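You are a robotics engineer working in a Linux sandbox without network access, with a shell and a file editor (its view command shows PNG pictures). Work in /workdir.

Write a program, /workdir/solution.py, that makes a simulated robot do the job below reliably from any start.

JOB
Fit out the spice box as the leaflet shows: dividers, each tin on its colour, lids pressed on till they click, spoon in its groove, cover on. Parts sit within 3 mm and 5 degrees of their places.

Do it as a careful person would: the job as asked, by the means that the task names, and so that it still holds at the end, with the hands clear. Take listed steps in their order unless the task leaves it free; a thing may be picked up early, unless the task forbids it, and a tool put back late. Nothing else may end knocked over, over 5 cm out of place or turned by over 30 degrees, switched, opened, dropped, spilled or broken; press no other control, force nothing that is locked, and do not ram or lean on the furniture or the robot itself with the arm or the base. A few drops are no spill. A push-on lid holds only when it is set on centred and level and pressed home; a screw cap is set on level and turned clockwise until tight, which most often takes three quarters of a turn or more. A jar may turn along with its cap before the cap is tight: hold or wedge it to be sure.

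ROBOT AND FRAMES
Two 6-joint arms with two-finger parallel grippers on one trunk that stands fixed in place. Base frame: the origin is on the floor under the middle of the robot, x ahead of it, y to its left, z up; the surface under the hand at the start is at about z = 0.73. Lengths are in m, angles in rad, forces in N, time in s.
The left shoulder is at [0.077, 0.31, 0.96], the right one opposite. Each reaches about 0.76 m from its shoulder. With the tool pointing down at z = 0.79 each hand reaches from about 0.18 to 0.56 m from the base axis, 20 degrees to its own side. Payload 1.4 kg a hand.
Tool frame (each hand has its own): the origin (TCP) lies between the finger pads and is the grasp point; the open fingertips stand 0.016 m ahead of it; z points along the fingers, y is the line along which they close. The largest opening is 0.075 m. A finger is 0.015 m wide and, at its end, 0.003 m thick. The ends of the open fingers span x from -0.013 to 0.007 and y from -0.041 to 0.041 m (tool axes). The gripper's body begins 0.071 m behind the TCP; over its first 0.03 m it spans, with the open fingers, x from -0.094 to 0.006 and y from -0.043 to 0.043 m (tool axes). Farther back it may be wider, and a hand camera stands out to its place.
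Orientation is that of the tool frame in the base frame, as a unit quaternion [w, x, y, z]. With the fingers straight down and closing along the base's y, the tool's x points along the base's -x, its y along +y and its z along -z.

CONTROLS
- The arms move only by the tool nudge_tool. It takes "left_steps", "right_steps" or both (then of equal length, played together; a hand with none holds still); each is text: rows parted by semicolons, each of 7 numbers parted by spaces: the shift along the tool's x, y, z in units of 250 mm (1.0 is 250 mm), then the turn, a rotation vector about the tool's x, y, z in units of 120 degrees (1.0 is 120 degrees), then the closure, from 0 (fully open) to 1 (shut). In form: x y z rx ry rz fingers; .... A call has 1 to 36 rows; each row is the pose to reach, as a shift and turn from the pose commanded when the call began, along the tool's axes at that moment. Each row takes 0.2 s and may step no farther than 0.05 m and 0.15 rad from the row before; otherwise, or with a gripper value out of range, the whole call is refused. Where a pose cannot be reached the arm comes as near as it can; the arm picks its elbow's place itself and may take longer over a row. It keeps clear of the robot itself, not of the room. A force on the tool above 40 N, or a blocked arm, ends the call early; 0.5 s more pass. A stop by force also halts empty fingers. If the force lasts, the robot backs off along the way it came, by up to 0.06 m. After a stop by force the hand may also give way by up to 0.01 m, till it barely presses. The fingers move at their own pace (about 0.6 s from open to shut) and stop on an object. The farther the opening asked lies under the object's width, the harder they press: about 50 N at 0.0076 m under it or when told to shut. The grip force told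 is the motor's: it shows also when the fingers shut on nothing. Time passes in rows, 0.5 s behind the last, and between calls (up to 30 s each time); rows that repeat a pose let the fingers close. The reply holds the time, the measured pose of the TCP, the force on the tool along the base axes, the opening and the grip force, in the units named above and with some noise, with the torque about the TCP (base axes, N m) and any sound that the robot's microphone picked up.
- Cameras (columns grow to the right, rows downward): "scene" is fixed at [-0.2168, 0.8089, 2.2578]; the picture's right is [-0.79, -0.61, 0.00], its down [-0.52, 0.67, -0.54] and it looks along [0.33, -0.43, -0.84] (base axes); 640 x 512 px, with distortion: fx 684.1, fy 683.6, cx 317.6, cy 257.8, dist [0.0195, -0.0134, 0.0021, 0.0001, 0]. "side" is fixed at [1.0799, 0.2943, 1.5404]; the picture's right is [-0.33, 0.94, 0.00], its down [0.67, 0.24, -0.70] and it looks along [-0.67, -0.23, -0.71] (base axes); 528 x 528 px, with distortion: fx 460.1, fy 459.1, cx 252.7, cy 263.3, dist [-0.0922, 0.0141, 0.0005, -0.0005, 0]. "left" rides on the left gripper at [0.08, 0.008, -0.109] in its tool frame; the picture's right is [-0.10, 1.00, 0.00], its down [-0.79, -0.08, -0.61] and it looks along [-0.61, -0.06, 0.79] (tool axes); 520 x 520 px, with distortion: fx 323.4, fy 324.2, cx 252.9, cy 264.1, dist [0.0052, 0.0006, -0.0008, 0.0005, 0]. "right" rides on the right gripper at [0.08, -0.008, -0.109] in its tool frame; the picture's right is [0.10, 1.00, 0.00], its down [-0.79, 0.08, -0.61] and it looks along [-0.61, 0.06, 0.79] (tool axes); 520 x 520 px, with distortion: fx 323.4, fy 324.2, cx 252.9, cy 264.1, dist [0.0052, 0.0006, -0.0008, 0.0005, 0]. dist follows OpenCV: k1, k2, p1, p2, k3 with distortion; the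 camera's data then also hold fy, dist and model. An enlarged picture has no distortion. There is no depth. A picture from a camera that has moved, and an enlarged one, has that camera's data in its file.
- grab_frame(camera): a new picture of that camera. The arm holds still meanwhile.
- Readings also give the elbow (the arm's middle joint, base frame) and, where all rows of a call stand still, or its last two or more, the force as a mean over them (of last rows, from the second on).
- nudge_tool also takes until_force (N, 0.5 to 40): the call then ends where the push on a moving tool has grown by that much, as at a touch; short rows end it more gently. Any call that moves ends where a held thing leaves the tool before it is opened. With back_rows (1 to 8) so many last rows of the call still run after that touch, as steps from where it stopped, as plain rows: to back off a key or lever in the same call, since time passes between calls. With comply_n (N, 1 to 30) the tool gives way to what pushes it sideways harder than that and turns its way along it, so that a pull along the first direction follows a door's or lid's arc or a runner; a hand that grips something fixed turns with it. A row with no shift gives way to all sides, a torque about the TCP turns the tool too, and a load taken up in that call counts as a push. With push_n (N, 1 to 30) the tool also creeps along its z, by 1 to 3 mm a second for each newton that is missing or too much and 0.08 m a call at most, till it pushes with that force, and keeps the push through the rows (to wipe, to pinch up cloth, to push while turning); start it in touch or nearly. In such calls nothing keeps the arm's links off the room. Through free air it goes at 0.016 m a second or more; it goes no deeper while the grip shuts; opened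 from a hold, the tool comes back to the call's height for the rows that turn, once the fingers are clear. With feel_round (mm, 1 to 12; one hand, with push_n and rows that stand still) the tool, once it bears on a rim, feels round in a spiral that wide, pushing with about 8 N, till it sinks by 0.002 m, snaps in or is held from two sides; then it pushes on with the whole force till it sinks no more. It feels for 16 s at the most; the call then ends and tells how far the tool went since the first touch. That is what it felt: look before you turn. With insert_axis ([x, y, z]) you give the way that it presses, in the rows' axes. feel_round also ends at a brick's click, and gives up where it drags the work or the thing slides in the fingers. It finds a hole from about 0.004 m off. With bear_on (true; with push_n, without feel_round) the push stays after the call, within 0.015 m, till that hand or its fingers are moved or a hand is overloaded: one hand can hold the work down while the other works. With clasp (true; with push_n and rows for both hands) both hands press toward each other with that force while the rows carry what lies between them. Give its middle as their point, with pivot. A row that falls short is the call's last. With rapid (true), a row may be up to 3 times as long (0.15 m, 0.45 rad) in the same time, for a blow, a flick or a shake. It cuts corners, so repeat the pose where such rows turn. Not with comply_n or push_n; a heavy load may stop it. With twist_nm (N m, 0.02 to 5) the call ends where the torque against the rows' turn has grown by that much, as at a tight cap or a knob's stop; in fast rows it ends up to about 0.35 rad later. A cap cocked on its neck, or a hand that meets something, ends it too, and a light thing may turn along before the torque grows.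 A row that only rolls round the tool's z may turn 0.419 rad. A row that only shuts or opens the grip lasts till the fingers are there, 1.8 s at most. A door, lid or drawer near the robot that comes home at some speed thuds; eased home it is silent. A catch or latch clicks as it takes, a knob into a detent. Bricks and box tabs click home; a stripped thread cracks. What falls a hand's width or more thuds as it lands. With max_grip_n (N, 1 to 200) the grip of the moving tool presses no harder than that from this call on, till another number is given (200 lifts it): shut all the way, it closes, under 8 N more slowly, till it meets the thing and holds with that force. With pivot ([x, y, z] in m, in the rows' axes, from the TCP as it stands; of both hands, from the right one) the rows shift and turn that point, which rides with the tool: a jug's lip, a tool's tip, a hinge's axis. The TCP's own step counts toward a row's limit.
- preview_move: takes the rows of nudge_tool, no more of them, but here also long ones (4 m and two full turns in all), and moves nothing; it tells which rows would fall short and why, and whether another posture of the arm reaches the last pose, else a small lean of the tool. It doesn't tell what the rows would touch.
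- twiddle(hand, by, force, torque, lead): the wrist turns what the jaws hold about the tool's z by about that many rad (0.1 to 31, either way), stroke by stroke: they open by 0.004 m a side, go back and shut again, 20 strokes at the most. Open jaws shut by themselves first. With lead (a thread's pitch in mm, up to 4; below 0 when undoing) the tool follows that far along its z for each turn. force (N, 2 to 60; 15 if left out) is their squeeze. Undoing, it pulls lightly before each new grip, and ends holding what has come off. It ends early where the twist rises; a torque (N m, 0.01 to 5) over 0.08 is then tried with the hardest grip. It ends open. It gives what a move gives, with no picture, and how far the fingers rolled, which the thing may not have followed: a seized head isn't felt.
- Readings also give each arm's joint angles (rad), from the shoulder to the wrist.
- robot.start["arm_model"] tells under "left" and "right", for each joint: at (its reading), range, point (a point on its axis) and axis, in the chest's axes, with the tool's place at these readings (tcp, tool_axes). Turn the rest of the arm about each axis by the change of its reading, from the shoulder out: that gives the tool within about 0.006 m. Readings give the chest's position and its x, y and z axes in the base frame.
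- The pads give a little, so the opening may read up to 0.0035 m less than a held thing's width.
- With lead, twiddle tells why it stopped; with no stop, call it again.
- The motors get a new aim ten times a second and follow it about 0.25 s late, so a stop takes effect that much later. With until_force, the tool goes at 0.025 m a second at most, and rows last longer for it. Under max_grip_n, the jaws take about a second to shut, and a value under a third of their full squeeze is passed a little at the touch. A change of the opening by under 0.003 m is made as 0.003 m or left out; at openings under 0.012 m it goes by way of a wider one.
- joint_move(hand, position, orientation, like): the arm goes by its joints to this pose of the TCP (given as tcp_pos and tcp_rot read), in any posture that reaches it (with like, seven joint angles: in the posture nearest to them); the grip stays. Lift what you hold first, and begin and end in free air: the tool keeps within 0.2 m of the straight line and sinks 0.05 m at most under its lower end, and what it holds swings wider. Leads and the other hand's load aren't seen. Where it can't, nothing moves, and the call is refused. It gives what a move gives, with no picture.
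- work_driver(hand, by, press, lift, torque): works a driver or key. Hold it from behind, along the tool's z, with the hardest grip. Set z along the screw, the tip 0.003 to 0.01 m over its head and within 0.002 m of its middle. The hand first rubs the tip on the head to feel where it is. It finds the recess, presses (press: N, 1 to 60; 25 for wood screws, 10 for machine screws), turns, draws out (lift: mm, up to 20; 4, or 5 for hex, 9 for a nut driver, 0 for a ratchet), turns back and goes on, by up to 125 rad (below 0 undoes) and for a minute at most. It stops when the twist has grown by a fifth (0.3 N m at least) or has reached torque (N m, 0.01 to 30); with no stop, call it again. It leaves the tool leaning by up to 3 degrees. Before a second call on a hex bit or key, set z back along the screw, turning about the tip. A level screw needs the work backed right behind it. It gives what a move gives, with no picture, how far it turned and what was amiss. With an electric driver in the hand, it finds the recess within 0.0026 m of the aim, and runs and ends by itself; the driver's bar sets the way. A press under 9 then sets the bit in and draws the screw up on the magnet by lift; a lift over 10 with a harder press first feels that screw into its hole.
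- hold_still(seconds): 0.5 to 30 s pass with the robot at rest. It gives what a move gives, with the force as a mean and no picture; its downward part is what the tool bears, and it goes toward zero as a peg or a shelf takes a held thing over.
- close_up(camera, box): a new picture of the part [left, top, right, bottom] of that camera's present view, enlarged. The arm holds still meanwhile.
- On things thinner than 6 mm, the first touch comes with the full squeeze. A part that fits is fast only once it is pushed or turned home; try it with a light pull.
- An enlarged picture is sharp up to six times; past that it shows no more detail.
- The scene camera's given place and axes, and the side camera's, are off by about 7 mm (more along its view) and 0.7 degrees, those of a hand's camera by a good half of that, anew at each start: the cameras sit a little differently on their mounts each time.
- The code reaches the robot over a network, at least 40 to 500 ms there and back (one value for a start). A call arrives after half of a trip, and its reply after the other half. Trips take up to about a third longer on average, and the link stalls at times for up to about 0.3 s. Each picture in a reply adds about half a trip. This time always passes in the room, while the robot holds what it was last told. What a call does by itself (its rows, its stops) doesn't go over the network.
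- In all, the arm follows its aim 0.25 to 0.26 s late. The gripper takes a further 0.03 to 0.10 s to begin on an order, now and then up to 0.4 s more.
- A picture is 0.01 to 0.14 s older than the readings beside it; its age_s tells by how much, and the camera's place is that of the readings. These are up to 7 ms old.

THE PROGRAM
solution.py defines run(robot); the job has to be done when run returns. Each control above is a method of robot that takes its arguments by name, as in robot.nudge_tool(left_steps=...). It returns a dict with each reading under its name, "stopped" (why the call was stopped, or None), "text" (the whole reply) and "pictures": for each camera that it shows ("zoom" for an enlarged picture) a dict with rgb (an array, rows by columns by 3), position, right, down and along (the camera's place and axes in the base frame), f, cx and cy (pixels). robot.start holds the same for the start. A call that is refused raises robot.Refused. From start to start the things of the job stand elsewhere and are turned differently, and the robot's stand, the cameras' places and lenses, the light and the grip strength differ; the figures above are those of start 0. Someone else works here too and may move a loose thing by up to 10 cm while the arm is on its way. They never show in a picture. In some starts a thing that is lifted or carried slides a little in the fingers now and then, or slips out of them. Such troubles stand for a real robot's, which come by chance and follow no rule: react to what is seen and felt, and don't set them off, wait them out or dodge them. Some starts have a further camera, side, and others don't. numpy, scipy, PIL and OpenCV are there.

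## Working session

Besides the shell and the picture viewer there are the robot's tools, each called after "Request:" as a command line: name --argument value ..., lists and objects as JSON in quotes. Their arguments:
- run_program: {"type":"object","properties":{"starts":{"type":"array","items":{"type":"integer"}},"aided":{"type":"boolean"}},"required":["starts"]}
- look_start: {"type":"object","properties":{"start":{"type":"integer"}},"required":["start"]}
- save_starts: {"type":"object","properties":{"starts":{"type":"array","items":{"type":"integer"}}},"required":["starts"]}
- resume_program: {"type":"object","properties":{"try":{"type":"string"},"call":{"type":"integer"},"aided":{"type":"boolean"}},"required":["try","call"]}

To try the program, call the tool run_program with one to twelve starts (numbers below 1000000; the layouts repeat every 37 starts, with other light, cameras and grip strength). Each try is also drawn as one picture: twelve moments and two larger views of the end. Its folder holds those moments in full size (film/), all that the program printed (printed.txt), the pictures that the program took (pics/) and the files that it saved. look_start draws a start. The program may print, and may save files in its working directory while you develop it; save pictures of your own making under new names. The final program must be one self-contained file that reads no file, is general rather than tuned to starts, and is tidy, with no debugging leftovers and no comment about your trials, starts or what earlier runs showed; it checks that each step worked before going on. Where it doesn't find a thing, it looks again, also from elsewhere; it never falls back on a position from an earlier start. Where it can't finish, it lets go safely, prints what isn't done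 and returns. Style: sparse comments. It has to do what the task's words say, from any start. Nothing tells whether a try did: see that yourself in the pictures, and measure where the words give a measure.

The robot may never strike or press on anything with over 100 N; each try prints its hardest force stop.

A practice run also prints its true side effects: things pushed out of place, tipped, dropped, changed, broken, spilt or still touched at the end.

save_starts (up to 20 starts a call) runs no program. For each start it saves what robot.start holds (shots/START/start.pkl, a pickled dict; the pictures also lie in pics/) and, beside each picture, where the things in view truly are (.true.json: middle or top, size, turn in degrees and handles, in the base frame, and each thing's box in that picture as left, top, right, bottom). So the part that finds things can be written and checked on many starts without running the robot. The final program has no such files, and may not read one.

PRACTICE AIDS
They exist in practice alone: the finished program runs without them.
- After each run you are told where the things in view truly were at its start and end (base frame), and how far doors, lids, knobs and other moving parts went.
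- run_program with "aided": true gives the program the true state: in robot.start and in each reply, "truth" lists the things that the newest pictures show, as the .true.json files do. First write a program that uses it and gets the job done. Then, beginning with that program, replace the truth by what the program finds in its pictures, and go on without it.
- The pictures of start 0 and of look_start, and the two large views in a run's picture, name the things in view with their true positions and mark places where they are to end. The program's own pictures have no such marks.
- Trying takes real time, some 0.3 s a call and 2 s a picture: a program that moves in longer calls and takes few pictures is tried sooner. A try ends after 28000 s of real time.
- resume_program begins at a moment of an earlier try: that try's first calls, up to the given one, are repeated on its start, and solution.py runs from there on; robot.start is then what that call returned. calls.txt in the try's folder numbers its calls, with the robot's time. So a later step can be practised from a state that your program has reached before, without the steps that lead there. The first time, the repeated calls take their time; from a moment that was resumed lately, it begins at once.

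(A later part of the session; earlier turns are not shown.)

```bash
cd /workdir && cat src/things.py src/fit.py
```

```text
from hunt import *  #dev

RESTING = [0.02, 0.02, 0.002, 0.004, 0.004, 0.3]
FALLEN = [0.01, 0.01, 0.01, 0.15, 0.15, 0.15]


def turns(count, period=2 * np.pi):
    return np.arange(count) * period / count


# For each kind of thing that is not round: the turns at which to seek its pattern, and the poses that look alike in it.
SWEEPS = {"box": (turns(60), [np.eye(4)]),
          "rack": (turns(24, np.pi), [flat(0, y, 0, yaw) for y in (0, 0.034, -0.034) for yaw in turns(2)]),
          "spoon": (turns(90), [flat(0, 0, 0, yaw) for yaw in turns(2)]),
          "cover": (turns(24, np.pi), [flat(0, 0, 0, yaw) for yaw in turns(2, np.pi)])}
INSET = {"box": 0.02, "rack": 0.02, "cover": 0.02, "spoon": 0.0025}


class Thing:
    """Something on the table, with its pose T while that is known, and its seat in the box if it has one.

    It is astray while it lies tipped or on top of something.
    """

    def __init__(self, kind, shape, pattern=None, radius=0.024, symmetry=24, seat=None, name=None, skin=None):
        self.kind, self.name, self.shape, self.pattern, self.skin = kind, name or kind, shape, pattern, skin
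        self.radius, self.symmetry, self.seat = radius, turns(symmetry), seat
        self.T = self.last = self.tin = None
        self.done = self.fast = self.astray = False
        self.tries, self.faults, self.riders = 0, 0, {}

    def put(self, T):
        self.T = T
        for rider, seat in self.riders.items():
            rider.put(None if T is None else T @ seat)

    def stand(self, T):
        """T without the tilt that the thing would not keep in a grip."""
        return T if self.astray and self.kind in ("tin", "lid", "cover") else upright(T, self.kind == "spoon")

    def carry(self, rider, T):
        self.riders[rider] = inv(self.T) @ T
        rider.put(T)

    def load(self):
        """This thing and all that it carries."""
        return [self] + [t for rider in self.riders for t in rider.load()]

    def turned_round(self, T):
        """The pose with the ends of a tin swapped, and its label where it was."""
        return T @ frame([0, 0, 0.0385], rot([np.pi, 0, 0]))

    def outline(self, T):
        """The shape to fit at the pose T."""
        if self.kind == "tin" and T[2, 2] < 0.9:
            return tin_shape(self.colour, True)

        def parts(thing, T):
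            return [(thing.shape, T)] + [p for rider, seat in thing.riders.items() for p in parts(rider, T @ seat)]
        return Group(parts(self, np.eye(4)))


class World:
    """The things, where they stand, and the room that they leave."""

    def __init__(self):
        self.box = Thing("box", box_shape(), FRAME_PATTERN, 0.1, 1)
        self.rack = Thing("rack", rack_shape(), RACK_PATTERN, 0.055, 1)
        self.leaflet = Thing("leaflet", leaflet_shape(), LEAFLET_PATTERN, 0.2, 1)
        self.dividers = [Thing("divider", divider_shape(0.09, (-0.03, 0.03)), None, 0.09, 2, flat(0, 0), "long divider")]
        self.dividers += [Thing("divider", divider_shape(0.06), None, 0.06, 2, flat(x, 0, 0, np.pi / 2), "short divider")
                          for x in (0.03, -0.03)]
        self.tins = [Thing("tin", tin_shape(colour), tin_pattern(colour), seat=flat(*at), name=f"{colour} tin",
                           skin=tin_skin(colour))
                     for colour, at in SPOTS.items()]
        for tin, colour in zip(self.tins, SPOTS):
            tin.colour = colour
        self.lids = [Thing("lid", lid_shape(), LID_PATTERN, skin=LID_SKIN) for _ in SPOTS]
        self.spoon = Thing("spoon", spoon_shape(), SPOON_PATTERN, 0.054, 1, flat(0, -0.079, 0.02), skin=SPOON_SKIN)
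        self.cover = Thing("cover", cover_shape(), COVER_PATTERN, 0.13, 2, flat(0, -0.0182, 0.02), skin=COVER_SKIN)
        self.rack.riders = {d: flat(0, y, 0.006) for d, y in zip(self.dividers, (0.034, 0, -0.034))}
        self.parts = [*self.dividers, *self.tins, *self.lids, self.spoon, self.cover]
        self.things = [self.box, self.leaflet, self.rack, *self.parts]
        self.wall, self.mishaps = AREA[2], []

    def todo(self):
        return [t for t in self.parts if not t.done]

    def filled(self):
        """The world as it will be with the lidded tins in the box."""
        later = copy.copy(self)
        later.things = [self.box, self.leaflet, self.cover, *map(copy.copy, self.tins)]
        for tin in later.things[3:]:
            tin.T = self.box.T @ tin.seat @ flat(0, 0, 0.016)
        return later

    def take(self, thing):
        for t in self.things:
            t.riders.pop(thing, None)
        thing.put(None)
        thing.astray = False

    def lose(self, thing):
        if thing.T is not None:
            thing.last = thing.T
        self.take(thing)

    def stow(self, thing, T):
        """Note that a thing stands at T in the box; a lid that is fast has taken its tin along."""
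        if thing.fast:
            self.box.carry(thing.tin, T @ flat(0, 0, -NECK))
        (thing.tin or self.box).carry(thing, T)

    def offset(self, thing):
        return inv(self.box.T @ thing.seat) @ thing.T

    def placed(self, thing):
        """Whether a thing stands near enough to its seat; the slots centre a divider that is down in them."""
        X = self.offset(thing)
        turned = len(thing.symmetry) < 3 and abs(wrap(yaw_of(X), 2 * np.pi / len(thing.symmetry))) > 0.065
        near = 0.004 if thing.kind == "divider" else min(0.0019 + 0.0001 * thing.tries, 0.0025)
        return not turned and np.hypot(*X[:2, 3]) < near

    def misgiving(self, T):
        """What speaks against a pose of the tool that is like one at which something went wrong."""
        cost = 0.0
        for bad in self.mishaps:
            X = inv(bad) @ T
            tips = (np.sum(X[:3, 3] ** 2) + 0.02 ** 2 * (1 - X[1, 1] ** 2)) / 0.013 ** 2
            cost += 0.5 * np.exp(-tips) * (1 + np.exp(-(3 - np.trace(X[:3, :3])) / 0.2 ** 2))
        return cost

    def others(self, *these):
        return [t for t in self.things if t.T is not None and t not in these]

    def scene(self, *without):
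        return [(t.shape, t.T) for t in self.others(self.leaflet, *without)]

    def around(self, thing, T):
        """Shapes and poses of what may hide a thing at T."""
        return [(t.shape, t.T) for t in self.others(self.leaflet, thing.tin, *thing.load())
                if np.linalg.norm(t.T[:2, 3] - T[:2, 3]) < t.radius + thing.radius + 0.1]

    def distance(self, P, things):
        gap = np.full(len(P), 1.0)
        for t in things:
            near = np.linalg.norm(P[:, :2] - t.T[:2, 3], axis=1) < 1.5 * t.radius + 0.09
            if near.any():
                gap[near] = np.minimum(gap[near], t.shape.distance(apply(inv(t.T), P[near])))
        return gap

    def clearance(self, P, room, *ignored):
        """The least gap between points, less the room that each wants, and anything around."""
        fixed = np.minimum(P[:, 1] - self.wall - 0.01, P[:, 2] - TABLE + 0.006)
        return float(np.min(np.minimum(fixed, self.distance(P, self.others(*ignored))) - room))

    def headroom(self, T):
        """The gap between a hand at T, with what it may hold, and the leaflet or the wall."""
        P = apply(T, np.vstack([hand_points(0.075)[0][::3], lattice((-0.025,) * 3, (0.025, 0.025, 0.04), 0.03)]))
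        leaflet = [] if self.leaflet.T is None else [self.leaflet]
        return float(min(self.distance(P, leaflet).min(), P[:, 1].min() - self.wall))

    def best_views(self, thing, T, views, count):
        def worth(view):
            P = apply(T, thing.shape.rows[::4, 0])
            seen = view.clear(view.project(P)) & (apply(inv(view.T), P)[:, 2] > 0.03)
            return seen.mean() ** 2 * unit(view.T[:3, 3] - T[:3, 3])[2] / np.linalg.norm(view.T[:3, 3] - T[:3, 3])
        return [v for v in sorted(views, key=worth, reverse=True)[:count] if worth(v) > 0.05]

    def fit(self, thing, T, view, within=0.012, turn=0.08):
        """Fit a thing that stands on the table to one view."""
        sigma = np.array(FALLEN if thing.astray else RESTING)
        if len(thing.symmetry) > 2:
            sigma[5], turn = 0.001, 0
        if thing is self.spoon and within > 0.015:
            sigma[2:5] = 0.005, 0.1, 0.15
        return Fit([view], thing.outline(T), T, sigma, self.around(thing, T), [within, within, within / 2 * thing.astray, 0, 0, turn])

    def locate(self, thing, plan):
        """Find a thing in the plan's views; returns how sure that is, or 0 where it is not found."""
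        solid = self.others(thing, self.spoon, *self.dividers)

        def taken(xy):
            P = np.column_stack([xy, np.full(len(xy), TABLE + 0.005)])
            return (self.distance(P, solid) < INSET.get(thing.kind, 0.012)) | (xy[:, 1] < self.wall)

        yaws, doubts = SWEEPS.get(thing.kind, ([0.0], [np.eye(4)]))
        sure, places = 0.0, plan.seek(thing.pattern, yaws, 9, taken=taken)
        for k, (score, x, y, yaw) in enumerate(places):
            if score < max(0.42, 0.75 * places[0][0]) or k > 2 and sure > 0.4:
                break
            for doubt in doubts:
                T = flat(x, y, TABLE + FLOOR * (thing is self.box), yaw) @ doubt
                fits = [self.fit(thing, T, view, 0.018, 0.12) for view in self.best_views(thing, T, plan.views, 2)]
                fits = [f for f in fits if f.count > 12 and self.distance(f.T[None, :3, 3] + 0.005 * UP, solid) > 0]
                if fits and score * np.mean([f.support for f in fits]) > sure:
                    sure, best = score * np.mean([f.support for f in fits]), max(fits, key=lambda f: f.support * f.count ** 0.5)
        thing.sure = sure  #dev
        if sure < 0.2:
            return 0.0
        again = self.fit(thing, thing.stand(best.T), best.traces[0].view, 0.018, 0.04)
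        thing.put(thing.stand(max(best, again, key=lambda f: f.support).T))
        return sure

    def guesses(self, thing, views, centre):
        """Poses near this point in which a thing may have come to rest, each with a score."""
        others, found = self.others(thing), [] if thing.T is None else [(0.7, thing.T)]
        if thing.last is not None and thing.last[2, 3] < TABLE + 0.06:
            found += [(0.7, thing.last), (0.7, flat(*thing.last[:2, 3], TABLE + FLOOR, yaw_of(thing.last)))]
        if thing is self.cover:
            found.append((0.7, self.box.T @ thing.seat @ flat(0, 0, 0.008)))
        if thing.skin:
            places = lattice(np.r_[centre[:2] - 0.15, TABLE + 0.005], np.r_[centre[:2] + 0.15, TABLE + 0.125], 0.008)
            alike = [apply(t.T, t.shape.rows[:, 0]) for t in others if t.kind in ("tin", "lid")]
            if thing.kind == "tin":
                found.append((0.7, self.box.T @ thing.seat))
                alike.append(apply(self.box.T @ thing.seat, np.insert(disc(0.023, 0.004), 2, 0, 1)))
            found += Hunt(thing.skin, views, alike).seek(places[self.distance(places, others) > 0.001])
        return found

    def hunt(self, thing, views, centre):
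        """Find a thing that may have fallen near this point; returns how sure that is, or 0 where it is not found."""
        others, thing.astray = self.others(thing), True
        sigma = np.r_[FALLEN[:5], FALLEN[5] if len(thing.symmetry) < 3 else 0.001]

        def tried(score, T):
            scene, shape = self.around(thing, T), thing.outline(T)
            wide = [[0.02, 0.02, 0, 0, 0, 0.1]] * (thing is self.cover)
            for search in (*wide, [0.004, 0.004, 0.006, 0.1, 0.1, 0], [0.002, 0.002, 0.002, 0.05, 0.05, 0]):
                T = Fit(views, shape, T, sigma, scene, search, (0.004, 0.003, 0.002)).T
            fits = [Fit([view], shape, T, sigma / 5, scene) for view in views]
            P = apply(T, thing.shape.rows[:, 0])
            gaps = np.minimum(self.distance(P, others), P[:, 2] - TABLE)
            rests = P[:, 2].min() > TABLE - 0.009 and gaps.min() < 0.016 and self.distance(P.mean(0)[None], others) > -0.004
            worth = score * sum(f.count for f in fits) / (sum(f.sought for f in fits) + 20) * bool(rests)
            self.tried.append((score, worth, gaps.min(), T, fits))  #dev
            return worth, score, T

        found = [tried(*guess) for guess in self.guesses(thing, views, centre)]
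        sure, score, T = max(found, key=lambda f: f[0], default=(0, 0, None))
        if sure and thing.kind == "tin" and T[2, 2] < 0.5:
            sure, score, T = max((sure, score, T), tried(score, thing.turned_round(T)), key=lambda f: f[0])
        if sure < (0.22 if thing.kind in ("tin", "divider") else 0.4):
            thing.astray = False
            return 0.0
        thing.astray = T[2, 2] < np.cos(0.08) or T[2, 3] > TABLE + 0.006 or not thing.skin
        thing.put(T if thing.astray else flat(*T[:2, 3], TABLE, yaw_of(T)))
        return sure

    def review(self, thing, views):
        """Place anew what a thing may have struck as it fell."""
        for t in self.others(thing, self.box, self.leaflet, *self.box.load(), *self.dividers):
            if np.linalg.norm(t.T[:2, 3] - thing.T[:2, 3]) < 0.1 + t.radius + thing.radius:
                fits = [self.fit(t, t.T, view, 0.018) for view in self.best_views(t, t.T, views, 2)]
                fit = max(fits, key=lambda f: f.count, default=None)
                if fit and fit.count > 30 and fit.support > 0.55:
                    t.put(t.stand(fit.T))

    def find_room(self, views):
        """Find the leaflet, and the wall where the table ends on the right."""
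        plan = Plan(views, (*AREA[:1], 0.95, -0.7, 0.6), 0.008, 0.25)
        _, x, y, yaw = plan.seek(LEAFLET_PATTERN, np.linspace(-0.6, 0.6, 31))[0]
        self.leaflet.put(flat(x, y, TABLE, yaw))
        rows = (plan.xy[:, 0, 0] > 0.3) & (plan.xy[:, 0, 0] < 0.7)
        wood = np.percentile(plan.layer("table", 0.0)[rows], 70, axis=0) > 0.5
        self.wall = plan.xy[0, np.argmax(wood), 1]
from core import *  #dev

ANY, SKIP = np.zeros(3), np.full(3, np.nan)
LIGHTER = unit([1, 1, 1])
WARMER = unit([0.55, 0.2, -0.75])


class Shape:
    """A thing's edges and solids in its own frame.

    An edge has a face on its left and one on its right, and an expected change of log colour:
    `rim` from the thing to what lies behind it, `crease` from the left face to the right one.
    """

    def __init__(self):
        self.rows = np.zeros((0, 7, 3))
        self.walls, self.blocks, self.drums = [], [], []
        self.trust = 1.0

    def add(self, *columns):
        self.rows = np.concatenate([self.rows, np.stack(np.broadcast_arrays(*columns, self.trust), 1)])

    def line(self, a, b, left=UP, right=UP, rim=SKIP, crease=SKIP, step=0.004):
        a, b = np.asarray(a, float), np.asarray(b, float)
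        n = max(2, round(np.linalg.norm(b - a) / step))
        self.add(a + np.outer((np.arange(n) + 0.5) / n, b - a), unit(b - a), left, right, rim, crease)

    def outline(self, corners, z, rim=SKIP, crease=SKIP, face="top", step=0.004):
        """A level polygon, anticlockwise: a solid's top or foot, a hole's mouth, or paint."""
        for a, b in zip(corners, np.roll(corners, -1, 0)):
            a, b = np.r_[a, z], np.r_[b, z]
            self.line(a, b, *self.faces(face, unit(np.cross(b - a, UP))), rim, crease, step)

    def corners(self, corners, z0, z1, rim):
        """The upright edges of a prism, where they stand against what lies behind it."""
        sides = unit(np.cross(np.insert(np.roll(corners, -1, 0) - corners, 2, 0, 1), UP))
        for at, before, after in zip(corners, np.roll(sides, 1, 0), sides):
            self.line(np.r_[at, z0], np.r_[at, z1], before, after, rim, step=0.002)

    def ring(self, r, z, rim=SKIP, crease=SKIP, face="top", at=(0, 0), n=48):
        a = np.linspace(0, 2 * np.pi, n, endpoint=False)
        out = np.column_stack([np.cos(a), np.sin(a), 0 * a])
        self.add(np.r_[at, z] + r * out, np.cross(UP, out), *self.faces(face, out), rim, crease)

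    @staticmethod
    def faces(face, out):
        slope = 0.8 * out + 0.6 * UP
        return {"top": (UP, out), "foot": (out, -UP), "mouth": (-out, UP), "paint": (UP, UP), "band": (out, out),
                "above slope": (UP, slope), "below slope": (slope, out)}[face]

    def block(self, low, high):
        self.blocks.append((low, high))

    def edges(self, eye):
        """Points, tangents, expected contrasts and weights of the edges that face the eye."""
        P, D, left, right, rim, crease, trust = self.rows.transpose(1, 0, 2)
        look = unit(eye - P)
        a, b = np.sum(left * look, 1, keepdims=True), np.sum(right * look, 1, keepdims=True)
        want = np.where((a > 0) & (b > 0), crease, np.where(a > 0, rim, -rim))
        ok = (np.maximum(a, b)[:, 0] > 0.12) & ~np.isnan(want[:, 0])
        parts = [(P[ok], D[ok], want[ok], trust[ok, 0])]
        for r, z0, z1, rim in self.walls:
            far = np.hypot(*eye[:2])
            for side in (1, -1) if far > 1.5 * r else ():
                a = np.arctan2(eye[1], eye[0]) + side * np.arccos(r / far)
                P = np.array([[r * np.cos(a), r * np.sin(a), z] for z in np.arange(z0, z1, 0.0015)])
                parts.append((P, np.tile(side * UP, (len(P), 1)), np.tile(rim, (len(P), 1)), np.ones(len(P))))
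        return [np.concatenate(c) for c in zip(*parts)]

    def hides(self, eye, P, grow=0.0):
        """Which of the points P lie behind one of the solids."""
        d = P - eye
        d = np.where(np.abs(d) < 1e-9, 1e-9, d)
        end = 1 - 0.0003 / np.linalg.norm(d, axis=1)
        hidden = np.zeros(len(P), bool)
        for low, high in self.blocks:
            t0, t1 = (np.subtract(low, grow) - eye) / d, (np.add(high, grow) - eye) / d
            hidden |= np.maximum(np.minimum(t0, t1).max(1), 0) < np.minimum(np.maximum(t0, t1).min(1), end)
        for r, z0, z1 in self.drums:
            a, b = np.sum(d[:, :2] ** 2, 1), d[:, :2] @ eye[:2]
            root = np.sqrt(np.maximum(b * b - a * (eye[:2] @ eye[:2] - (r + grow) ** 2), 0))
            t0, t1 = (z0 - grow - eye[2]) / d[:, 2], (z1 + grow - eye[2]) / d[:, 2]
            enter = np.maximum((-b - root) / a, np.minimum(t0, t1))
            hidden |= np.maximum(enter, 0) < np.minimum(np.minimum((-b + root) / a, np.maximum(t0, t1)), end)
        return hidden

    def distance(self, P):
        """How far each of the points P lies outside the solids."""
        gaps = [np.maximum(low - P, P - high) for low, high in self.blocks]
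        gaps += [np.column_stack([np.hypot(P[:, 0], P[:, 1]) - r, np.maximum(z0 - P[:, 2], P[:, 2] - z1)])
                 for r, z0, z1 in self.drums]
        return np.min([np.linalg.norm(np.maximum(g, 0), axis=1) + np.minimum(g.max(1), 0) for g in gaps], 0)


class Group:
    """Shapes that keep their poses to each other."""

    def __init__(self, parts):
        self.parts = parts

    def edges(self, eye):
        found = []
        for shape, T in self.parts:
            P, D, want, trust = shape.edges(apply(inv(T), eye))
            found.append((apply(T, P), D @ T[:3, :3].T, want, trust))
        return [np.concatenate(c) for c in zip(*found)]

    def hides(self, eye, P, grow=0.0):
        return np.any([shape.hides(apply(inv(T), eye), apply(inv(T), P), grow) for shape, T in self.parts], 0)


class Trace:
    """A shape's visible edges in one view, with the picture's contrast across each of them."""

    def __init__(self, view, shape, T, others, reach):
        self.view = view
        eye = apply(inv(T), view.T[:3, 3])
        P, D, want, trust = shape.edges(eye)
        W = apply(T, P)
        ok = (apply(inv(view.T), W)[:, 2] > 0.02) & view.clear(view.project(W)) & ~shape.hides(eye, P, -0.0001)
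        for other, pose in others:
            ok[ok] = ~other.hides(apply(inv(pose), view.T[:3, 3]), apply(inv(pose), W[ok]), 0.001)
        along = view.project(apply(T, P + 1e-4 * D)) - view.project(W)
        scale = view.f[0] / np.linalg.norm(P - eye, axis=1)
        ok &= np.linalg.norm(along, axis=1) > 2e-5 * scale
        self.P, self.trust, self.scale, want, along = P[ok], trust[ok], scale[ok], want[ok], unit(along[ok])
        self.uv, self.normal = view.project(W[ok]), np.column_stack([-along[:, 1], along[:, 0]])
        if not ok.any():
            return
        self.span = int(np.clip(reach * np.median(self.scale), 3, 70))
        self.steps = np.arange(-self.span, self.span + 1.0)
        at = self.uv[:, None] + self.normal[:, None] * np.arange(-self.span - 2, self.span + 3)[:, None]
        strip = sum(view.sample(at + k * along[:, None]) for k in (-1.5, -0.5, 0.5, 1.5)) / 4
        self.slope = strip[:, 2:] - strip[:, :-2]
        logs = np.log(strip + 12)
        change = logs[:, 3:-1] - logs[:, 1:-3]
        score = np.where(want.any(1)[:, None], np.einsum("nsc,nc->ns", change, want), np.linalg.norm(change, axis=2))
        self.score = np.maximum(score, 0) * view.clear(at[:, 2:-2])

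    def jacobian(self, T):
        """How each edge moves across itself, in pixels, with a twist of the thing."""
        C = inv(self.view.T) @ T
        X, n = apply(C, self.P), self.normal * self.view.f
        g = np.column_stack([n, -np.sum(n * X[:, :2], 1) / X[:, 2]]) / X[:, 2:] @ C[:3, :3]
        return np.hstack([g, np.cross(self.P, g)])

    def match(self, faint):
        s, i = self.score, np.arange(len(self.P))
        peak = (s >= np.roll(s, 1, 1)) & (s >= np.roll(s, -1, 1)) & (s > faint)
        best = np.argmax(peak * s ** 0.5 * np.exp(-1.5 * (self.steps / self.span) ** 2), 1)
        self.found = peak[i, best] & (np.abs(self.steps[best]) < self.span)
        line = np.einsum("nsc,nc->ns", self.slope, unit(self.slope[i, best + 1]))
        a, b, c = line[i, best], line[i, best + 1], line[i, best + 2]
        fine = np.clip(0.5 * (c - a) / np.maximum(2 * b - a - c, 1e-3), -0.8, 0.8)
        self.seen = self.uv + self.normal * (self.steps[best] + fine)[:, None]
        self.weight = self.found * self.trust * np.minimum(s[i, best] / (3 * faint), 1)

    def miss(self, T):
        return np.sum((self.seen - self.view.project(apply(T, self.P))) * self.normal, 1)


class Fit:
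    """The pose T that lays a shape's edges on those in the views, near a guess.

    The guess's spread `sigma` and the range to `search` are twists of the frame `about`, given in the shape's.
    """

    def __init__(self, views, shape, guess, sigma, others=(), search=None, reach=(0.003, 0.0015, 0.001), faint=0.05,
                 about=np.eye(4)):
        R = about[:3, :3]
        self.basis = np.block([[R, np.cross(about[:3, 3], R.T).T], [0 * R, R]])
        self.T, self.support, self.count, self.sought, self.info = guess, 0.0, 0, 0, np.zeros((6, 6))
        self.look = lambda r: [t for t in (Trace(v, shape, self.T, others, r) for v in views) if len(t.P)]
        if search is not None:
            self.search(np.asarray(search, float))
        prior = np.linalg.inv(self.basis * np.square(sigma) @ self.basis.T)
        for r in reach:
            self.traces = self.look(r)
            if not self.traces:
                self.support = self.count = 0
                return
            for t in self.traces:
                t.match(faint)
            weight = np.concatenate([t.weight for t in self.traces])
            span = np.concatenate([np.full(len(t.P), t.span) for t in self.traces])
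            J = np.vstack([t.jacobian(self.T) for t in self.traces])
            for soft in (0.4, 0.3, 0.2, 0.15, 0.15):
                miss = np.concatenate([t.miss(self.T) for t in self.traces])
                w = weight / (1 + (miss / (soft * span)) ** 2) ** 2
                self.info = (J.T * w) @ J
                pull = (J.T * w) @ miss - prior @ untwist(inv(guess) @ self.T)
                self.T = self.T @ twist(np.linalg.solve(self.info + prior, pull))
        self.good = (weight > 0) & (np.abs(miss) < np.maximum(0.3 * span, 0.9))
        self.support, self.count, self.sought = self.good.mean(), int(self.good.sum()), len(self.good)
        self.spread = np.sqrt(np.diag(np.linalg.inv(self.info + prior)))

    def search(self, half):
        """Move to the best pose on a grid of this half width in each of the six freedoms."""
        traces = self.look(0.001)
        if not traces:
            return
        lever = np.r_[1, 1, 1, np.full(3, max(np.linalg.norm(t.P, axis=1).max() for t in traces))]
        used = np.count_nonzero(half)
        cell = max((np.prod(2 * (half * lever)[half > 0]) / 6000) ** (1 / used), 0.0005)
        axes = [np.linspace(-h, h, 1 + 2 * int(np.ceil(h * k / cell))) for h, k in zip(half, lever)]
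        grid = np.stack(np.meshgrid(*axes), -1).reshape(-1, 6).astype(np.float32)
        total = np.zeros(len(grid))
        for t in self.look(np.linalg.norm(half * lever) + 0.001):
            score = (t.score / (t.score + 0.2)).astype(np.float32)
            wide = int(cell * np.median(t.scale) / 2)
            score = cv2.dilate(score, np.ones((1, 2 * wide + 1), np.uint8))
            score = np.pad(score, ((0, 0), (1, 1)))
            J = (t.jacobian(self.T) @ self.basis).astype(np.float32)
            for i in range(len(J)):
                total += score[i, np.clip(grid @ J[i] + t.span + 1.5, 0, 2 * t.span + 2).astype(int)]
        best = np.argmax(total * (1 - 0.03 * np.sum((grid / np.maximum(half, 1e-9)) ** 2, 1)))
        self.T = self.T @ twist(self.basis @ grid[best])
```

```bash
cd /workdir && cat tmp/sp.py && cat devkit.py && cat pipeline.py && cat lg.py && ls runs | tail -30 && ls ck | head -50
```

```text
import glob,sys,re
for d in sorted(sum([glob.glob(f'/workdir/runs/{r}*') for r in sys.argv[1:]],[])):
    try: L=open(d+'/notes.txt').read().split('\n')
    except: continue
    on=False; out=[]
    for l in L:
        if l and not l.startswith(' ') and not l.startswith(('TROUBLE','SHORT')):
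            on=l.startswith('spoon') and ('final' in l or 'inside' in l)
            if on: out.append('\n   '+' '.join(l.split()[1:3]+l.split()[5:7]))
        elif on and l.startswith(('  obs','  rests')):
            w=l.split(); out.append(('R' if 'rests' in l else '')+'(%s %s %s)'%tuple(w[1:4]))
        elif on and l.startswith(('TROUBLE')): out.append(l[:50])
    print(d[-12:],*out)
import sys; sys.path.insert(0,'/workdir'); sys.path.insert(0,'/workdir/src')
import pickle, time
class Rec:
    """logs every call"""
    def __init__(s,robot):
        s._r=robot; s.base=0; s.start=robot.start; s.Refused=robot.Refused
        s.log=[('start',{},{k:v for k,v in robot.start.items() if k!='pictures'},0)]; s.t0=time.time()
    def __getattr__(s,name):
        def f(**k):
            r=getattr(s._r,name)(**k)
            s.log.append((name,k,{a:b for a,b in r.items() if a!='pictures'},time.time()-s.t0)); return r
        return f
    def count(s): return len(s.log)-1+s.base
    def save(s): pickle.dump(s.log,open('log.pkl','wb'))
import os, glob, traceback, numpy as np
np.set_printoptions(precision=1,suppress=True,linewidth=170)
def key(r): return '_'.join('%.4f'%v for v in [r['t']/100,*r['left_tcp_pos'],*r['right_tcp_pos']])
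def checkpoint(job,name):
    """pickle the job with the number of calls made so far"""
    R=job.link.robot
    if R.log[-1][0] in('grab_frame','close_up'): job.link.call('hold_still',seconds=.5)
    job.debug=None; job.world.tried=[]
    if job.trip is not None: job.trip.views=None
    job.__dict__.pop('after',None)
    for a in job.arms:
        if a.lens is not None: a.lens=__import__('copy').copy(a.lens); a.lens.rgb=a.lens.img=a.lens.tones=a.lens.blocked=None
    job.link.robot=None; last=job.link.last; job.link.last={k:v for k,v in last.items() if k not in('pictures','truth')}
    n=len(R.log)-1+R.base; os.makedirs('/workdir/ck',exist_ok=True)
    pickle.dump((job,n,name),open(f'/workdir/ck/{key(last)}.pkl','wb')); job.link.robot=R; job.link.last=last
    print(f'{name}@{n}',end=' ',flush=True)
def restore(R):
    if R.start['t']==0: return None
    vec=lambda k:np.array(k.split('_'),float); me=vec(key(R.start))
    f=min(glob.glob('/workdir/ck/*.pkl'),key=lambda f:np.linalg.norm(vec(os.path.basename(f)[:-4])-me)); print('restored, off by %.4f'%np.linalg.norm(vec(os.path.basename(f)[:-4])-me))
    job,R.base,name=pickle.load(open(f,'rb')); job.link.robot=R; job.link.last=R.start; job.stage=name; return job
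def mm(d): return ' '.join(f'{v:.1f}' for v in np.r_[np.asarray(d[:3])*1e3,np.degrees(d[3:])])
def harness(f):
    def run(robot):
        R=Rec(robot)
        try: f(R)
        except Exception: print('\n'.join(traceback.format_exc().splitlines()[-7:]))
        finally: R.save()
    return run
def refresh(J):
    """take shapes, grasps and the like from the current code"""
    import job
    class S: start=J.start0; Refused=Exception
    N=job.Job(S())
    for a,b in zip(J.world.things,N.world.things):
        for k,v in b.__dict__.items():
            if k not in('T','done','riders','last','tin','fast','tries') and not (a.kind=='lid' and k in('seat','name')) or k not in a.__dict__: a.__dict__[k]=v
    for a,b in [(J,N),(J.link,N.link),(J.world,N.world),*zip(J.arms,N.arms)]:
        for k,v in b.__dict__.items(): a.__dict__.setdefault(k,v)
    for a in J.arms:
        if a.lens is None: a.look()
def begin(R):
    import job
    J=restore(R)
    if J is None:
        J=job.Job(R); J.start0={k:v for k,v in R.start.items() if k not in('pictures','truth')}; J.survey(); checkpoint(J,'S')
    else: refresh(J)
    job.Job.after=lambda s,t: t.done and checkpoint(s,t.kind[0]+str(s.world.parts.index(t)))
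    return J

def note(*words): print(*words,file=open('notes.txt','a'))
def snap(job,fits):
    import cv2
    from core import apply
    ims={}
    for f in fits:
        k=0
        for t in getattr(f,'traces',[]):
            im=ims.setdefault(id(t.view),np.ascontiguousarray((255*(t.view.img[:,:,::-1]/255)**.75).astype(np.uint8)))
            g=f.good[k:k+len(t.P)] if f.count else np.zeros(len(t.P),bool); k+=len(t.P)
            uv=t.view.project(apply(f.T,t.P)) if f is fits[-1] else t.uv
            for (u,v),ok in zip(np.rint(uv).astype(int),g):
                if 0<=v<im.shape[0] and 0<=u<im.shape[1]: im[v,u]=((0,255,0) if ok else (255,0,255)) if f is fits[-1] else ((255,255,0) if ok else (0,0,255))
    if ims: cv2.imwrite('d%04d.png'%job.link.robot.count(),np.hstack([cv2.resize(i,(520,520)) for i in ims.values()]))
def which(R):
    d=[np.linalg.norm(np.r_[R.start['left_tcp_pos'],R.start['right_tcp_pos']]-v) for v in np.load('/workdir/tmp/homes.npy')]
    return int(np.argmin(d))
import sys; sys.path.insert(0,'/workdir')
from devkit import *
from job import *
@harness
def run(R):
    J=begin(R)
    try: J.work()
    except Trouble as t: print('STOPPED',t)
    J.leave()
    print('left:',[t.name for t in J.world.todo()])
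"""lg.py run from to : calls of a run, numbered as in notes"""
import sys,pickle,re
run,a,b=sys.argv[1],int(sys.argv[2]),int(sys.argv[3])
import glob; d=glob.glob(f'/workdir/runs/{run}*')[0]
L=pickle.load(open(d+'/log.pkl','rb')); tot=len([l for l in open(d+'/calls.txt') if l[0].isdigit()]); base=int(open(d+'/calls.txt').read().split('\n')[-2].split()[0])-(len(L)-1)
for i,(name,k,r,t) in enumerate(L):
    if a<=i+base<=b and 't' in r and name not in('grab_frame','close_up'):
        h='right' if 'right_steps' in k or k.get('hand')=='right' else 'left'
        extra=[l for l in r.get('text','').split('\n') if not re.match(r'(t:|left_|right_|chest|left joints|right joints|truth)',l)]
        print(i+base,name[:5],h[0],len(k.get(h+'_steps','').split(';')),r['t'],r[h+'_tcp_pos'],r[h+'_wrist_force'],r[h+'_opening'],[round(v,2) for v in r[h+'_joint angles']] if len(sys.argv)>4 else '',*extra)
048_start72
048_start73
049_start101
049_start103
049_start105
049_start106
049_start78
049_start82
049_start85
049_start86
049_start87
049_start92
049_start97
049_start99
050_start111
050_start112
050_start113
050_start114
050_start116
050_start117
050_start118
050_start120
050_start121
050_start125
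050_start126
050_start127
051_start112
051_start113
051_start117
051_start125
0.6010_0.2726_0.4357_1.0021_0.3003_-0.3091_1.0033.pkl
0.6130_0.2763_0.4329_0.9985_0.3025_-0.3055_0.9984.pkl
0.6340_0.2751_0.4330_1.0000_0.2947_-0.3066_1.0001.pkl
0.6380_0.2749_0.4329_0.9996_0.2944_-0.3068_1.0011.pkl
0.6380_0.2925_0.4338_1.0027_0.3015_-0.3076_1.0017.pkl
0.6420_0.2770_0.4308_0.9970_0.3028_-0.3056_0.9997.pkl
0.6420_0.2827_0.4324_1.0016_0.2954_-0.3060_0.9975.pkl
0.6530_0.2853_0.4365_1.0001_0.3042_-0.3094_0.9980.pkl
0.6550_0.2713_0.4325_1.0019_0.2994_-0.3027_0.9977.pkl
0.6570_0.2864_0.4369_1.0006_0.3037_-0.3103_0.9986.pkl
0.6580_0.2758_0.4326_0.9996_0.2949_-0.3087_1.0006.pkl
0.6600_0.2751_0.4336_0.9999_0.2948_-0.3093_1.0000.pkl
0.6680_0.2720_0.4334_0.9997_0.3036_-0.3093_1.0009.pkl
0.6700_0.2796_0.4307_0.9977_0.2979_-0.3129_0.9993.pkl
0.6720_0.2629_0.4356_0.9998_0.2960_-0.3032_0.9992.pkl
0.6740_0.2734_0.4335_1.0003_0.2946_-0.3120_0.9969.pkl
0.6760_0.2708_0.4345_0.9985_0.2920_-0.3065_0.9993.pkl
0.6760_0.2792_0.4301_0.9981_0.2978_-0.3127_0.9999.pkl
0.6800_0.2786_0.4325_1.0006_0.3014_-0.3102_1.0036.pkl
0.6810_0.2523_0.4333_0.9956_0.2838_-0.3019_1.0012.pkl
0.6820_0.2676_0.4317_1.0011_0.2979_-0.3139_1.0024.pkl
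0.6840_0.2543_0.4286_1.0023_0.2801_-0.3032_0.9997.pkl
0.6850_0.2746_0.4369_1.0011_0.2948_-0.3033_0.9996.pkl
0.6880_0.2520_0.4326_1.0021_0.2869_-0.3027_0.9989.pkl
0.6880_0.2645_0.4303_1.0012_0.2923_-0.3055_0.9987.pkl
0.6920_0.2644_0.4302_1.0014_0.2913_-0.3045_1.0001.pkl
0.6950_0.2647_0.4298_1.0018_0.2916_-0.3044_0.9999.pkl
0.6950_0.2681_0.4293_0.9971_0.2851_-0.3066_0.9994.pkl
0.6950_0.2688_0.4310_0.9999_0.2917_-0.3087_1.0003.pkl
0.6960_0.2747_0.4368_1.0005_0.2943_-0.3042_0.9999.pkl
0.6970_0.2681_0.4299_0.9994_0.2979_-0.3115_1.0023.pkl
0.6970_0.2730_0.4246_0.9994_0.2855_-0.3094_1.0000.pkl
0.6980_0.2691_0.4224_0.9990_0.2809_-0.3098_0.9987.pkl
0.7040_0.2711_0.4229_1.0002_0.2864_-0.3079_0.9992.pkl
0.7040_0.2791_0.4393_1.0019_0.3009_-0.3074_0.9988.pkl
0.7040_0.2792_0.4400_1.0020_0.3016_-0.3066_1.0003.pkl
0.7060_0.2845_0.4318_1.0000_0.2997_-0.3092_0.9995.pkl
0.7070_0.2765_0.4308_1.0002_0.2967_-0.3105_1.0007.pkl
0.7080_0.2737_0.4359_1.0012_0.2996_-0.3093_0.9964.pkl
0.7080_0.2823_0.4339_0.9997_0.2922_-0.3086_0.9997.pkl
0.7100_0.2786_0.4325_1.0005_0.3013_-0.3096_1.0032.pkl
0.7110_0.2846_0.4420_0.9979_0.3030_-0.3053_1.0016.pkl
0.7160_0.2759_0.4312_1.0004_0.2968_-0.3107_1.0002.pkl
0.7160_0.2771_0.4332_0.9992_0.3031_-0.3076_1.0021.pkl
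0.7190_0.2774_0.4330_0.9998_0.3042_-0.3089_1.0021.pkl
0.7240_0.2722_0.4366_1.0004_0.2866_-0.3053_0.9976.pkl
0.7240_0.2760_0.4308_1.0002_0.2965_-0.3103_1.0004.pkl
0.7290_0.2570_0.4226_0.9991_0.2883_-0.3096_0.9994.pkl
0.7300_0.2628_0.4228_0.9952_0.2798_-0.3096_0.9974.pkl
0.7300_0.2723_0.4361_1.0004_0.2868_-0.3046_0.9973.pkl
```

```bash
cd /workdir && cat tmp/off.py tmp/o1.py tmp/o5.py tmp/w37.py tmp/fin.py; cat drops.py
```

```text
"""offline replay of pictures of a final run on a checkpoint of a dev run of the same start"""
import sys; sys.path.insert(0,'/workdir')
from devkit import *
from job import *
import json, cv2, job as jobmod
def ck(run,name):
    L=pickle.load(open(glob.glob(f'/workdir/runs/{run}')[0]+'/log.pkl','rb'))
    best=None
    for i,(n,k,r,t) in enumerate(L):
        if 'left_tcp_pos' in r:
            f=f'/workdir/ck/{key(r)}.pkl'
            if os.path.exists(f):
                J,m,nm=pickle.load(open(f,'rb'))
                if nm==name: best=J
    return best
def pic(run,name):
    p=f'/workdir/runs/{run}/pics/{name}'; d=json.load(open(p+'.json')); d['rgb']=cv2.imread(p+'.png')[:,:,::-1].copy(); return d
class Fake:
    Refused=Exception
    def __init__(s,J,run): s.J,s.run,s.q,s.n=J,run,[],0; J.link.robot=s
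    def count(s): return s.n
    def set(s,arm,name,opening=None):
        d=pic(s.run,name); T=View(d).told@inv(MOUNT[arm.name]); L=s.J.link.last
        L[arm.name+'_tcp_pos']=T[:3,3]; L[arm.name+'_tcp_rot']=to_quat(T[:3,:3]); arm.aim=T
        if opening is not None: L[arm.name+'_opening']=opening
        if arm.lens is None or not name.endswith('zoom'): arm.lens=View(d)
        s.n=int(name.split('_')[0]); s.q.append(d)
    def grab_frame(s,camera): return {'pictures':{camera:s.q.pop(0)}}
    def close_up(s,camera,box): return {'pictures':{'zoom':s.q.pop(0)}}
jobmod.note=lambda *w:print(*w)
os.makedirs('/workdir/tmp/off',exist_ok=True); os.chdir('/workdir/tmp/off')
from off import *
for st,seq in (('117',[(633,634),(636,637),(639,640),(642,643),(647,648),(651,652),(655,656),(659,660),(663,664)]),('125',[(753,754),(756,758),(760,761),(763,764),(767,768),(771,772),(775,776),(779,780),(783,784)])):
    J=ck('051_start'+st,'l14'); F=Fake(J,'050_start'+st); w=J.world
    trip=J.plan(w.spoon); print(trip.arm.name,np.degrees(trip.grasp.lean),trip.grasp.T[:3,3]*1e3)
    trip.held=inv(trip.grasp.T); w.take(w.spoon); trip.arm.holding=.001
    for a in J.arms: a.skew=np.eye(4)
    for k,(a,b) in enumerate(seq):
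        F.set(trip.arm,f'{a}_left',.005); F.set(J.other(trip.arm),f'{b}_zoom',.075)
        J.observe(trip,k==0); print('      told',trip.arm.told()[:3,3]*1e3, 'tip',apply(inv(w.box.T@trip.seat)@trip.views[0].tool,TIP)*1e3)
from off import *
J=ck('051_start112','d0'); F=Fake(J,'050_start112'); w=J.world; w.dividers[1].shape=divider_shape(.06)
d=w.dividers[1]; trip=J.plan(d); print(trip.arm.name,np.degrees(trip.grasp.lean),trip.grasp.T[:3,3]*1e3)
trip.held=inv(trip.grasp.T); w.take(d); trip.arm.holding=.001
for a in J.arms: a.skew=np.eye(4)
ns=sorted(int(f.split('_')[0]) for f in os.listdir('/workdir/runs/050_start112/pics') if f.endswith('_left.png')); zs=sorted(int(f.split('_')[0]) for f in os.listdir('/workdir/runs/050_start112/pics') if f.endswith('_zoom.png'))
for k,z in enumerate(z for z in zs if 100<z<180):
    a=max(n for n in ns if n<z)
    F.set(trip.arm,f'{a:03d}_left',.004); F.set(J.other(trip.arm),f'{z:03d}_zoom',.075)
    J.observe(trip,a in(101,132,154,176))
from tmp.plan37 import *
def seen(J,tr,eye,h):
    arm=J.other(tr.arm); T=watch_pose(arm,np.array(eye),tr.box.T[:3,3]); S=raised(tr.box.T@tr.seat,h); tool=S@tr.grasp.T
    v=View(dict(rgb=np.zeros((520,520,3),np.uint8),f=500,cx=260,cy=260,position=eye,right=[1,0,0],down=[0,1,0],along=[0,0,1]))
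    z=unit(tr.box.T[:3,3]-eye); x=unit(np.cross(z,UP)); v.T=frame(eye,np.column_stack([x,np.cross(z,x),z]))
    for p in gripper_parts(.005)+[lattice((-.094,-.045,-.2),(.006,.045,-.071),.05),lattice((0.03, -0.03, -0.15), (0.1, 0.03, -0.1), 0.05)]: v.block(apply(tool,p),.005)
    half=tr.thing.radius; P=np.c_[np.linspace(-half,half,25),np.zeros(25),np.full(25,.0258)]
    return v.clear(v.project(apply(S,P))),T,tool
EY=[(0.28,-0.28,1.05),(0.49,-0.26,1.01),(.2,-.22,1.0),(.22,-.14,1.0),(.28,-.28,.95),(.24,-.2,.95),(.2,-.1,.95),(.49,-.26,.95)]
for s in range(37):
    J=build(s); W=J.world; out=[]
    for d in W.dividers:
        try: tr=J.plan(d)
        except Trouble: out.append('xx'); break
        arm=J.other(tr.arm)
        if arm.name!='right': out.append('L'); W.take(d); W.stow(d,W.box.T@tr.seat); continue
        r=[]
        for e in EY:
            c,T,tool=seen(J,tr,e,.02); ok=arm.reaches(T,.05)
            gap=np.linalg.norm(apply(T,hand_points(.075)[0][::5])[:,None]-apply(tool,hand_points(.005)[0][::5]),axis=2).min()
            r.append('%2d%s'%(c.sum(),' ' if ok and gap>.09 else 'u' if not ok else 'c'))
        out.append(''.join(r)); W.take(d); W.stow(d,W.box.T@tr.seat)
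    print('%2d %4.0f,%4.0f,%4.0f'%(s,*W.box.T[:2,3]*1e3,np.degrees(yaw_of(W.box.T))),' | '.join(out),flush=True)
from tmp.acc import *
for pat in sys.argv[1:]:
  for d in sorted(glob.glob(f'/workdir/runs/{pat}*')):
    L=pickle.load(open(d+'/log.pkl','rb')); last={}
    for l in L:
        for t in l[2].get('truth',[]) or []:
            if t['name'] not in('tin lid','short divider'): last[t['name']]=t
    B=boxof(last.values()); out=[]
    for n,c in NAMES.items():
        p=apply(inv(B),last[n+' tin']['centre'])[:2]-SPOTS[c]; out.append('%.1f'%(np.hypot(*p)*1e3))
    sp=last['steel spice spoon']; p=apply(inv(B),sp['centre'])[:2]-[0,-.079]
    print(d[-8:],*out,'spoon',p*1e3,sp['yaw']-last['spice box']['yaw'])
import sys; sys.path.insert(0,'/workdir')
from devkit import *
from job import *
class Seq:
    def __init__(s,v): s.v=list(v)
    def __format__(s,f): return format(s.v.pop(0),f)
def inject(J,p,seed):
    rng=np.random.default_rng(seed); plain=Job.travel; had=set()
    def travel(self,arm,T):
        trip=self.trip
        if not(arm.holding and trip.thing.kind!='divider' and id(trip.thing) not in had and rng.random()<p[trip.thing.kind]): return plain(self,arm,T)
        def follow(path):
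            del arm.follow
            if not 6<len(path)<34: return arm.follow(path)
            had.add(id(trip.thing)); ks=np.arange(3,len(path)-3)
            P=np.array([apply(path[k+1]@trip.held,[0,0,0]) for k in ks]); P[:,2]=TABLE+.004
            gap=self.world.distance(P,self.world.others()); w=np.where(gap<.015,3.,1.); k=rng.choice(ks,p=w/w.sum())
            rows=[arm.order(X) for X in path[:k+2]]; rows+=[rows[-1]]*4
            op=1-(trip.grasp.width+.008)/OPEN
            text='; '.join(' '.join(f'{v:.5f}' for v in [*untwist(inv(arm.aim)@X)/ROW,op if k<=i<k+3 else 1]) for i,X in enumerate(rows[:36]))
            try: self.link.call('nudge_tool',**{arm.name+'_steps':text})
            except Trouble: return arm.follow(path)
            arm.aim=rows[:36][-1]; note('DROP',trip.thing.name,'c',self.link.robot.count()); arm.grip(0)
        arm.follow=follow
        return plain(self,arm,T)
    Job.travel=travel
@harness
def run(R):
    J=begin(R); which(R) in(11,13,23) or inject(J,dict(tin=.3,lid=.45,spoon=.9,cover=.9),int(R.start["left_tcp_pos"][0]*1e4)+1)
    while J.world.todo():
        try: J.work()
        except Trouble as t:
            print('STOPPED',t); note('STOPPED',t)
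            if J.holding():
                with contextlib.suppress(Trouble): J.shed(J.trip)
            t=J.world.todo()[0]; t.done=True
            if t.kind=='tin': J.world.box.carry(t,J.world.box.T@t.seat); break
    J.leave()
    print('left:',[t.name for t in J.world.todo()])
```

```bash
cd /workdir && ./py tmp/sp.py 046 047 048 051 2>&1 | cut -c1-260 | head -120
```

```text
s/046_start0 
   left final lean 0 
   left inside lean 5 TROUBLE the spoon is not where it was c 736 
   left inside lean 10 (2.1 4.3 1.4) (-0.9 1.0 1.6) R(-1.6 0.4 -1.1)
s/046_start1 
   left final lean 0
/046_start11 
   left final lean 5 (-5.5 -0.2 61.4) (-0.8 -0.8 27.5) (-0.0 0.0 11.9) (-0.0 -1.0 1.0) R(-0.2 -1.0 0.5)
/046_start12 
   left final lean 0 (-0.1 -1.0 60.4) (0.4 -0.0 26.9) (-0.9 -0.2 12.2) (0.5 -0.5 2.2) R(1.4 -0.6 3.5) 
   left inside lean 5 (0.9 -1.2 2.6) (-0.3 -0.8 2.2) R(0.0 -0.9 3.4) 
   left inside lean 0 TROUBLE the spoon is not where it was c 802 
   left inside lean 0 TROUBLE the spoon is not where it was c 815 
   left inside lean 10 (-0.7 -1.7 1.6) (-0.8 0.1 1.7) R(0.7 -0.0 4.0) 
   left inside lean 15 TROUBLE the spoon is not where it was c 842 
   left inside lean 0 (-1.6 -0.0 3.9) (-0.6 0.4 2.6) R(-1.2 0.4 0.9)
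/046_start13 
   left final lean 10 (-1.7 0.8 60.4) (0.2 0.9 26.4) (-0.2 -1.2 12.1) (0.9 -1.0 2.5) R(1.5 -1.1 3.0) 
   left inside lean 10 TROUBLE the spoon is not where it was c 835 
   left inside lean 10 (1.2 -2.3 2.3) (0.5 -1.2 3.0) R(0.6 -1.1 2.9) 
   left inside lean 15 (3.1 -1.0 2.8) (1.8 -0.9 2.2) (-0.9 -1.7 2.2) (-0.9 -0.4 2.0) R(-0.7 -0.2 3.8) 
   left inside lean 15 TROUBLE the spoon is not where it was c 889 
   left inside lean 15 (-2.0 -0.8 3.1) (-2.6 -0.8 3.2) (2.1 -0.0 3.2) (1.4 -0.2 2.7) R(1.2 0.2 3.6) 
   left inside lean 20 TROUBLE the spoon is not where it was c 927 
   left inside lean 15 (-1.5 -0.9 2.4) (-2.4 0.4 3.5) (1.5 0.8 3.7) (2.2 1.2 3.6) (1.3 0.8 3.6) R(-0.1 1.2 2.8) 
   left inside lean 15 TROUBLE the spoon is not where it was c 968 
   left inside lean 5 (-4.7 2.6 2.1) (-3.4 2.6 2.1) (0.0 -0.8 2.4) R(1.2 -0.5 6.4) 
   left inside lean 10 TROUBLE the spoon is not where it was c 1002 
   left inside lean 0 (-0.0 -1.9 2.8) (0.8 -0.6 2.9) R(1.2 -0.5 5.8) 
   left inside lean 5 TROUBLE the spoon is not where it was c 1033 
   left inside lean 25 (2.0 -2.7 1.4) (-2.2 -0.8 1.3) (-1.7 -0.5 1.3) (-0.1 0.0 1.3) R(1.2 -0.0 3.5)
/046_start14
/046_start23 
   left final lean 30 (3.5 1.4 60.2) (-1.4 -2.8 28.2) (1.2 5.7 4.8) (-0.6 -6.9 6.8) (1.8 0.3 0.6) (1.1 -1.7 0.4) (-0.6 1.6 0.5) R(-1.3 2.1 0.8) 
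   left inside lean 15 (-1.5 0.2 0.8) (-1.0 -0.7 1.0) R(-0.9 -0.8 1.0)
s/046_start3 
   left final lean 5 TROUBLE the spoon is not where it was c 897 
   left final lean 0 (-1.1 -0.5 59.6) (0.5 -2.0 26.2) (-0.0 0.8 13.5) (-0.2 1.4 0.2) R(-0.2 1.5 0.3)
s/046_start6
/047_start42 
   left final lean 0 TROUBLE the spoon is not where it was c 711 
   left final lean 0 TROUBLE the left hand has lost its hold c 734 
   left final lean 0 (0.7 -3.5 64.2) (-1.3 -1.4 25.5) (-0.4 0.1 12.8) (-0.9 1.3 4.1) (1.2 -0.6 2.2) R(1.2 -0.6 1.4)
/047_start44 
   left final lean 0 (-0.7 -2.8 60.9) (-0.6 -2.1 26.8) (0.7 -2.0 12.1) (-0.9 1.6 2.7) (-1.1 1.3 1.7) R(-0.8 1.5 0.2)
/047_start46 
   left final lean 0 (1.1 -2.0 62.3) (0.2 -1.3 26.6) (-0.1 3.3 13.0) (-1.3 -1.5 0.9) (-0.3 -1.2 0.9) R(-0.3 -1.2 0.0)
/047_start47 
   left final lean 0 (-1.4 0.2 63.5) (0.8 -1.0 25.3) (0.7 0.2 12.7) (-1.3 -0.9 4.0) (-0.0 1.2 5.6) R(0.0 1.1 0.5)
/047_start50 
   left final lean 10 (-0.1 0.7 64.5) (3.4 0.4 24.1) (-0.3 -0.8 13.7) (-2.3 -1.1 3.8) (-1.8 0.1 1.5) (2.0 1.0 1.5) (-1.1 1.1 1.4) R(-0.1 1.0 4.0)
/047_start52 
   left final lean 0 (-2.5 -0.4 61.9) (0.4 -0.9 24.8) (-0.6 -0.8 15.2) (-1.0 1.7 1.3) (-1.5 -1.0 1.2) (1.3 0.4 1.0) R(1.2 0.3 0.0)
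/047_start54 
   left final lean 10 TROUBLE a pose is out of the left arm's reach c 71 
   left final lean 10 (1.9 3.9 62.8) (1.4 -0.2 27.7) (-2.5 -1.1 12.1) (-0.1 -0.8 1.3) R(-0.1 -0.7 0.5)
/047_start60 
   right final lean 46 (-13.5 -0.5 56.8) (-2.1 0.9 24.8) (2.0 0.1 16.6) (2.5 1.4 1.8) (1.1 -2.2 1.1) (-0.1 -1.0 1.8) R(-1.0 -1.0 1.0)
/047_start76 
   left final lean 20 TROUBLE the spoon is not where it was c 710 
   left final lean 10 (-2.8 -5.9 59.7) (0.1 -0.5 25.8) (0.4 0.6 11.5) (0.3 0.4 2.6) R(0.3 0.7 1.2)
/048_start59 
   left final lean 10 (-1.3 -0.5 60.1) (0.8 -2.2 26.2) (0.6 2.5 12.1) (-2.2 0.3 1.3) (0.2 -0.4 0.9) R(0.2 -0.3 0.3)
/048_start61 
   left final lean 0 (1.8 -0.4 59.2) (-0.8 0.6 25.8) (-0.0 -0.1 11.1) (0.5 0.3 2.3) R(0.7 0.2 0.4)
/048_start63 
   left final lean 5 (-2.9 -0.3 61.8) (-0.3 -1.7 27.1) (0.1 -0.5 11.6) (-1.6 -0.3 1.3) (1.8 1.3 3.0) (-0.2 0.4 1.3) R(-0.1 0.2 0.4)
/048_start66 
   left final lean 5 (0.3 -1.1 62.3) (-0.0 -1.0 27.9) (0.3 -0.8 10.4) (0.0 1.6 4.5) (-1.9 -0.3 2.7) (-0.6 0.0 3.1) R(-0.0 0.3 2.0)
/048_start67 
   left final lean 0 (0.0 -2.3 62.0) (2.5 -0.0 27.5) (-0.1 0.9 11.7) (-0.9 0.2 3.4) R(-1.0 0.4 0.9)
/048_start68 
   left final lean 10 (0.3 2.6 62.3) (0.6 0.7 28.1) (-1.5 0.4 11.9) (0.7 0.1 1.8) R(-0.0 0.2 0.7)
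/048_start70 
   left final lean 0 (-4.9 -0.6 63.5) (1.3 1.4 26.2) (0.7 -0.4 11.6) (0.0 -0.4 2.1) R(-0.3 -0.5 0.7)
/048_start72 
   left final lean 10 (-1.0 0.2 62.7) (2.6 0.5 27.7) (-0.5 -2.0 11.0) (0.1 -0.2 3.6) R(0.6 -0.3 0.6)
/048_start73 
   left final lean 15 (3.1 1.4 56.6) (-1.6 0.8 27.8) (-0.4 0.9 11.7) (1.4 1.0 1.0) (0.4 0.3 0.9) R(0.4 0.4 0.7)
051_start112 
   left final lean 5 (2.0 -1.2 63.1) (1.5 0.9 26.5) (0.9 1.4 11.8) (-0.4 -0.2 0.9) R(-0.6 -0.4 0.5)
051_start113 
   left final lean 15 (-2.5 -4.4 59.4) (-0.2 -0.9 25.8) (-0.3 -1.8 12.0) (0.1 0.8 3.4) R(0.0 0.3 0.7)
051_start117 
   left final lean 0 (0.5 -0.1 64.7) (0.6 -0.8 27.5) (1.2 -0.2 12.7) (0.5 0.4 3.7) R(0.4 0.5 0.4)
051_start125 
   left final lean 0 (0.5 1.2 64.3) (-0.1 1.3 27.0) (-3.0 -0.8 11.4) (0.4 0.8 1.2) R(0.7 0.7 0.3)
```

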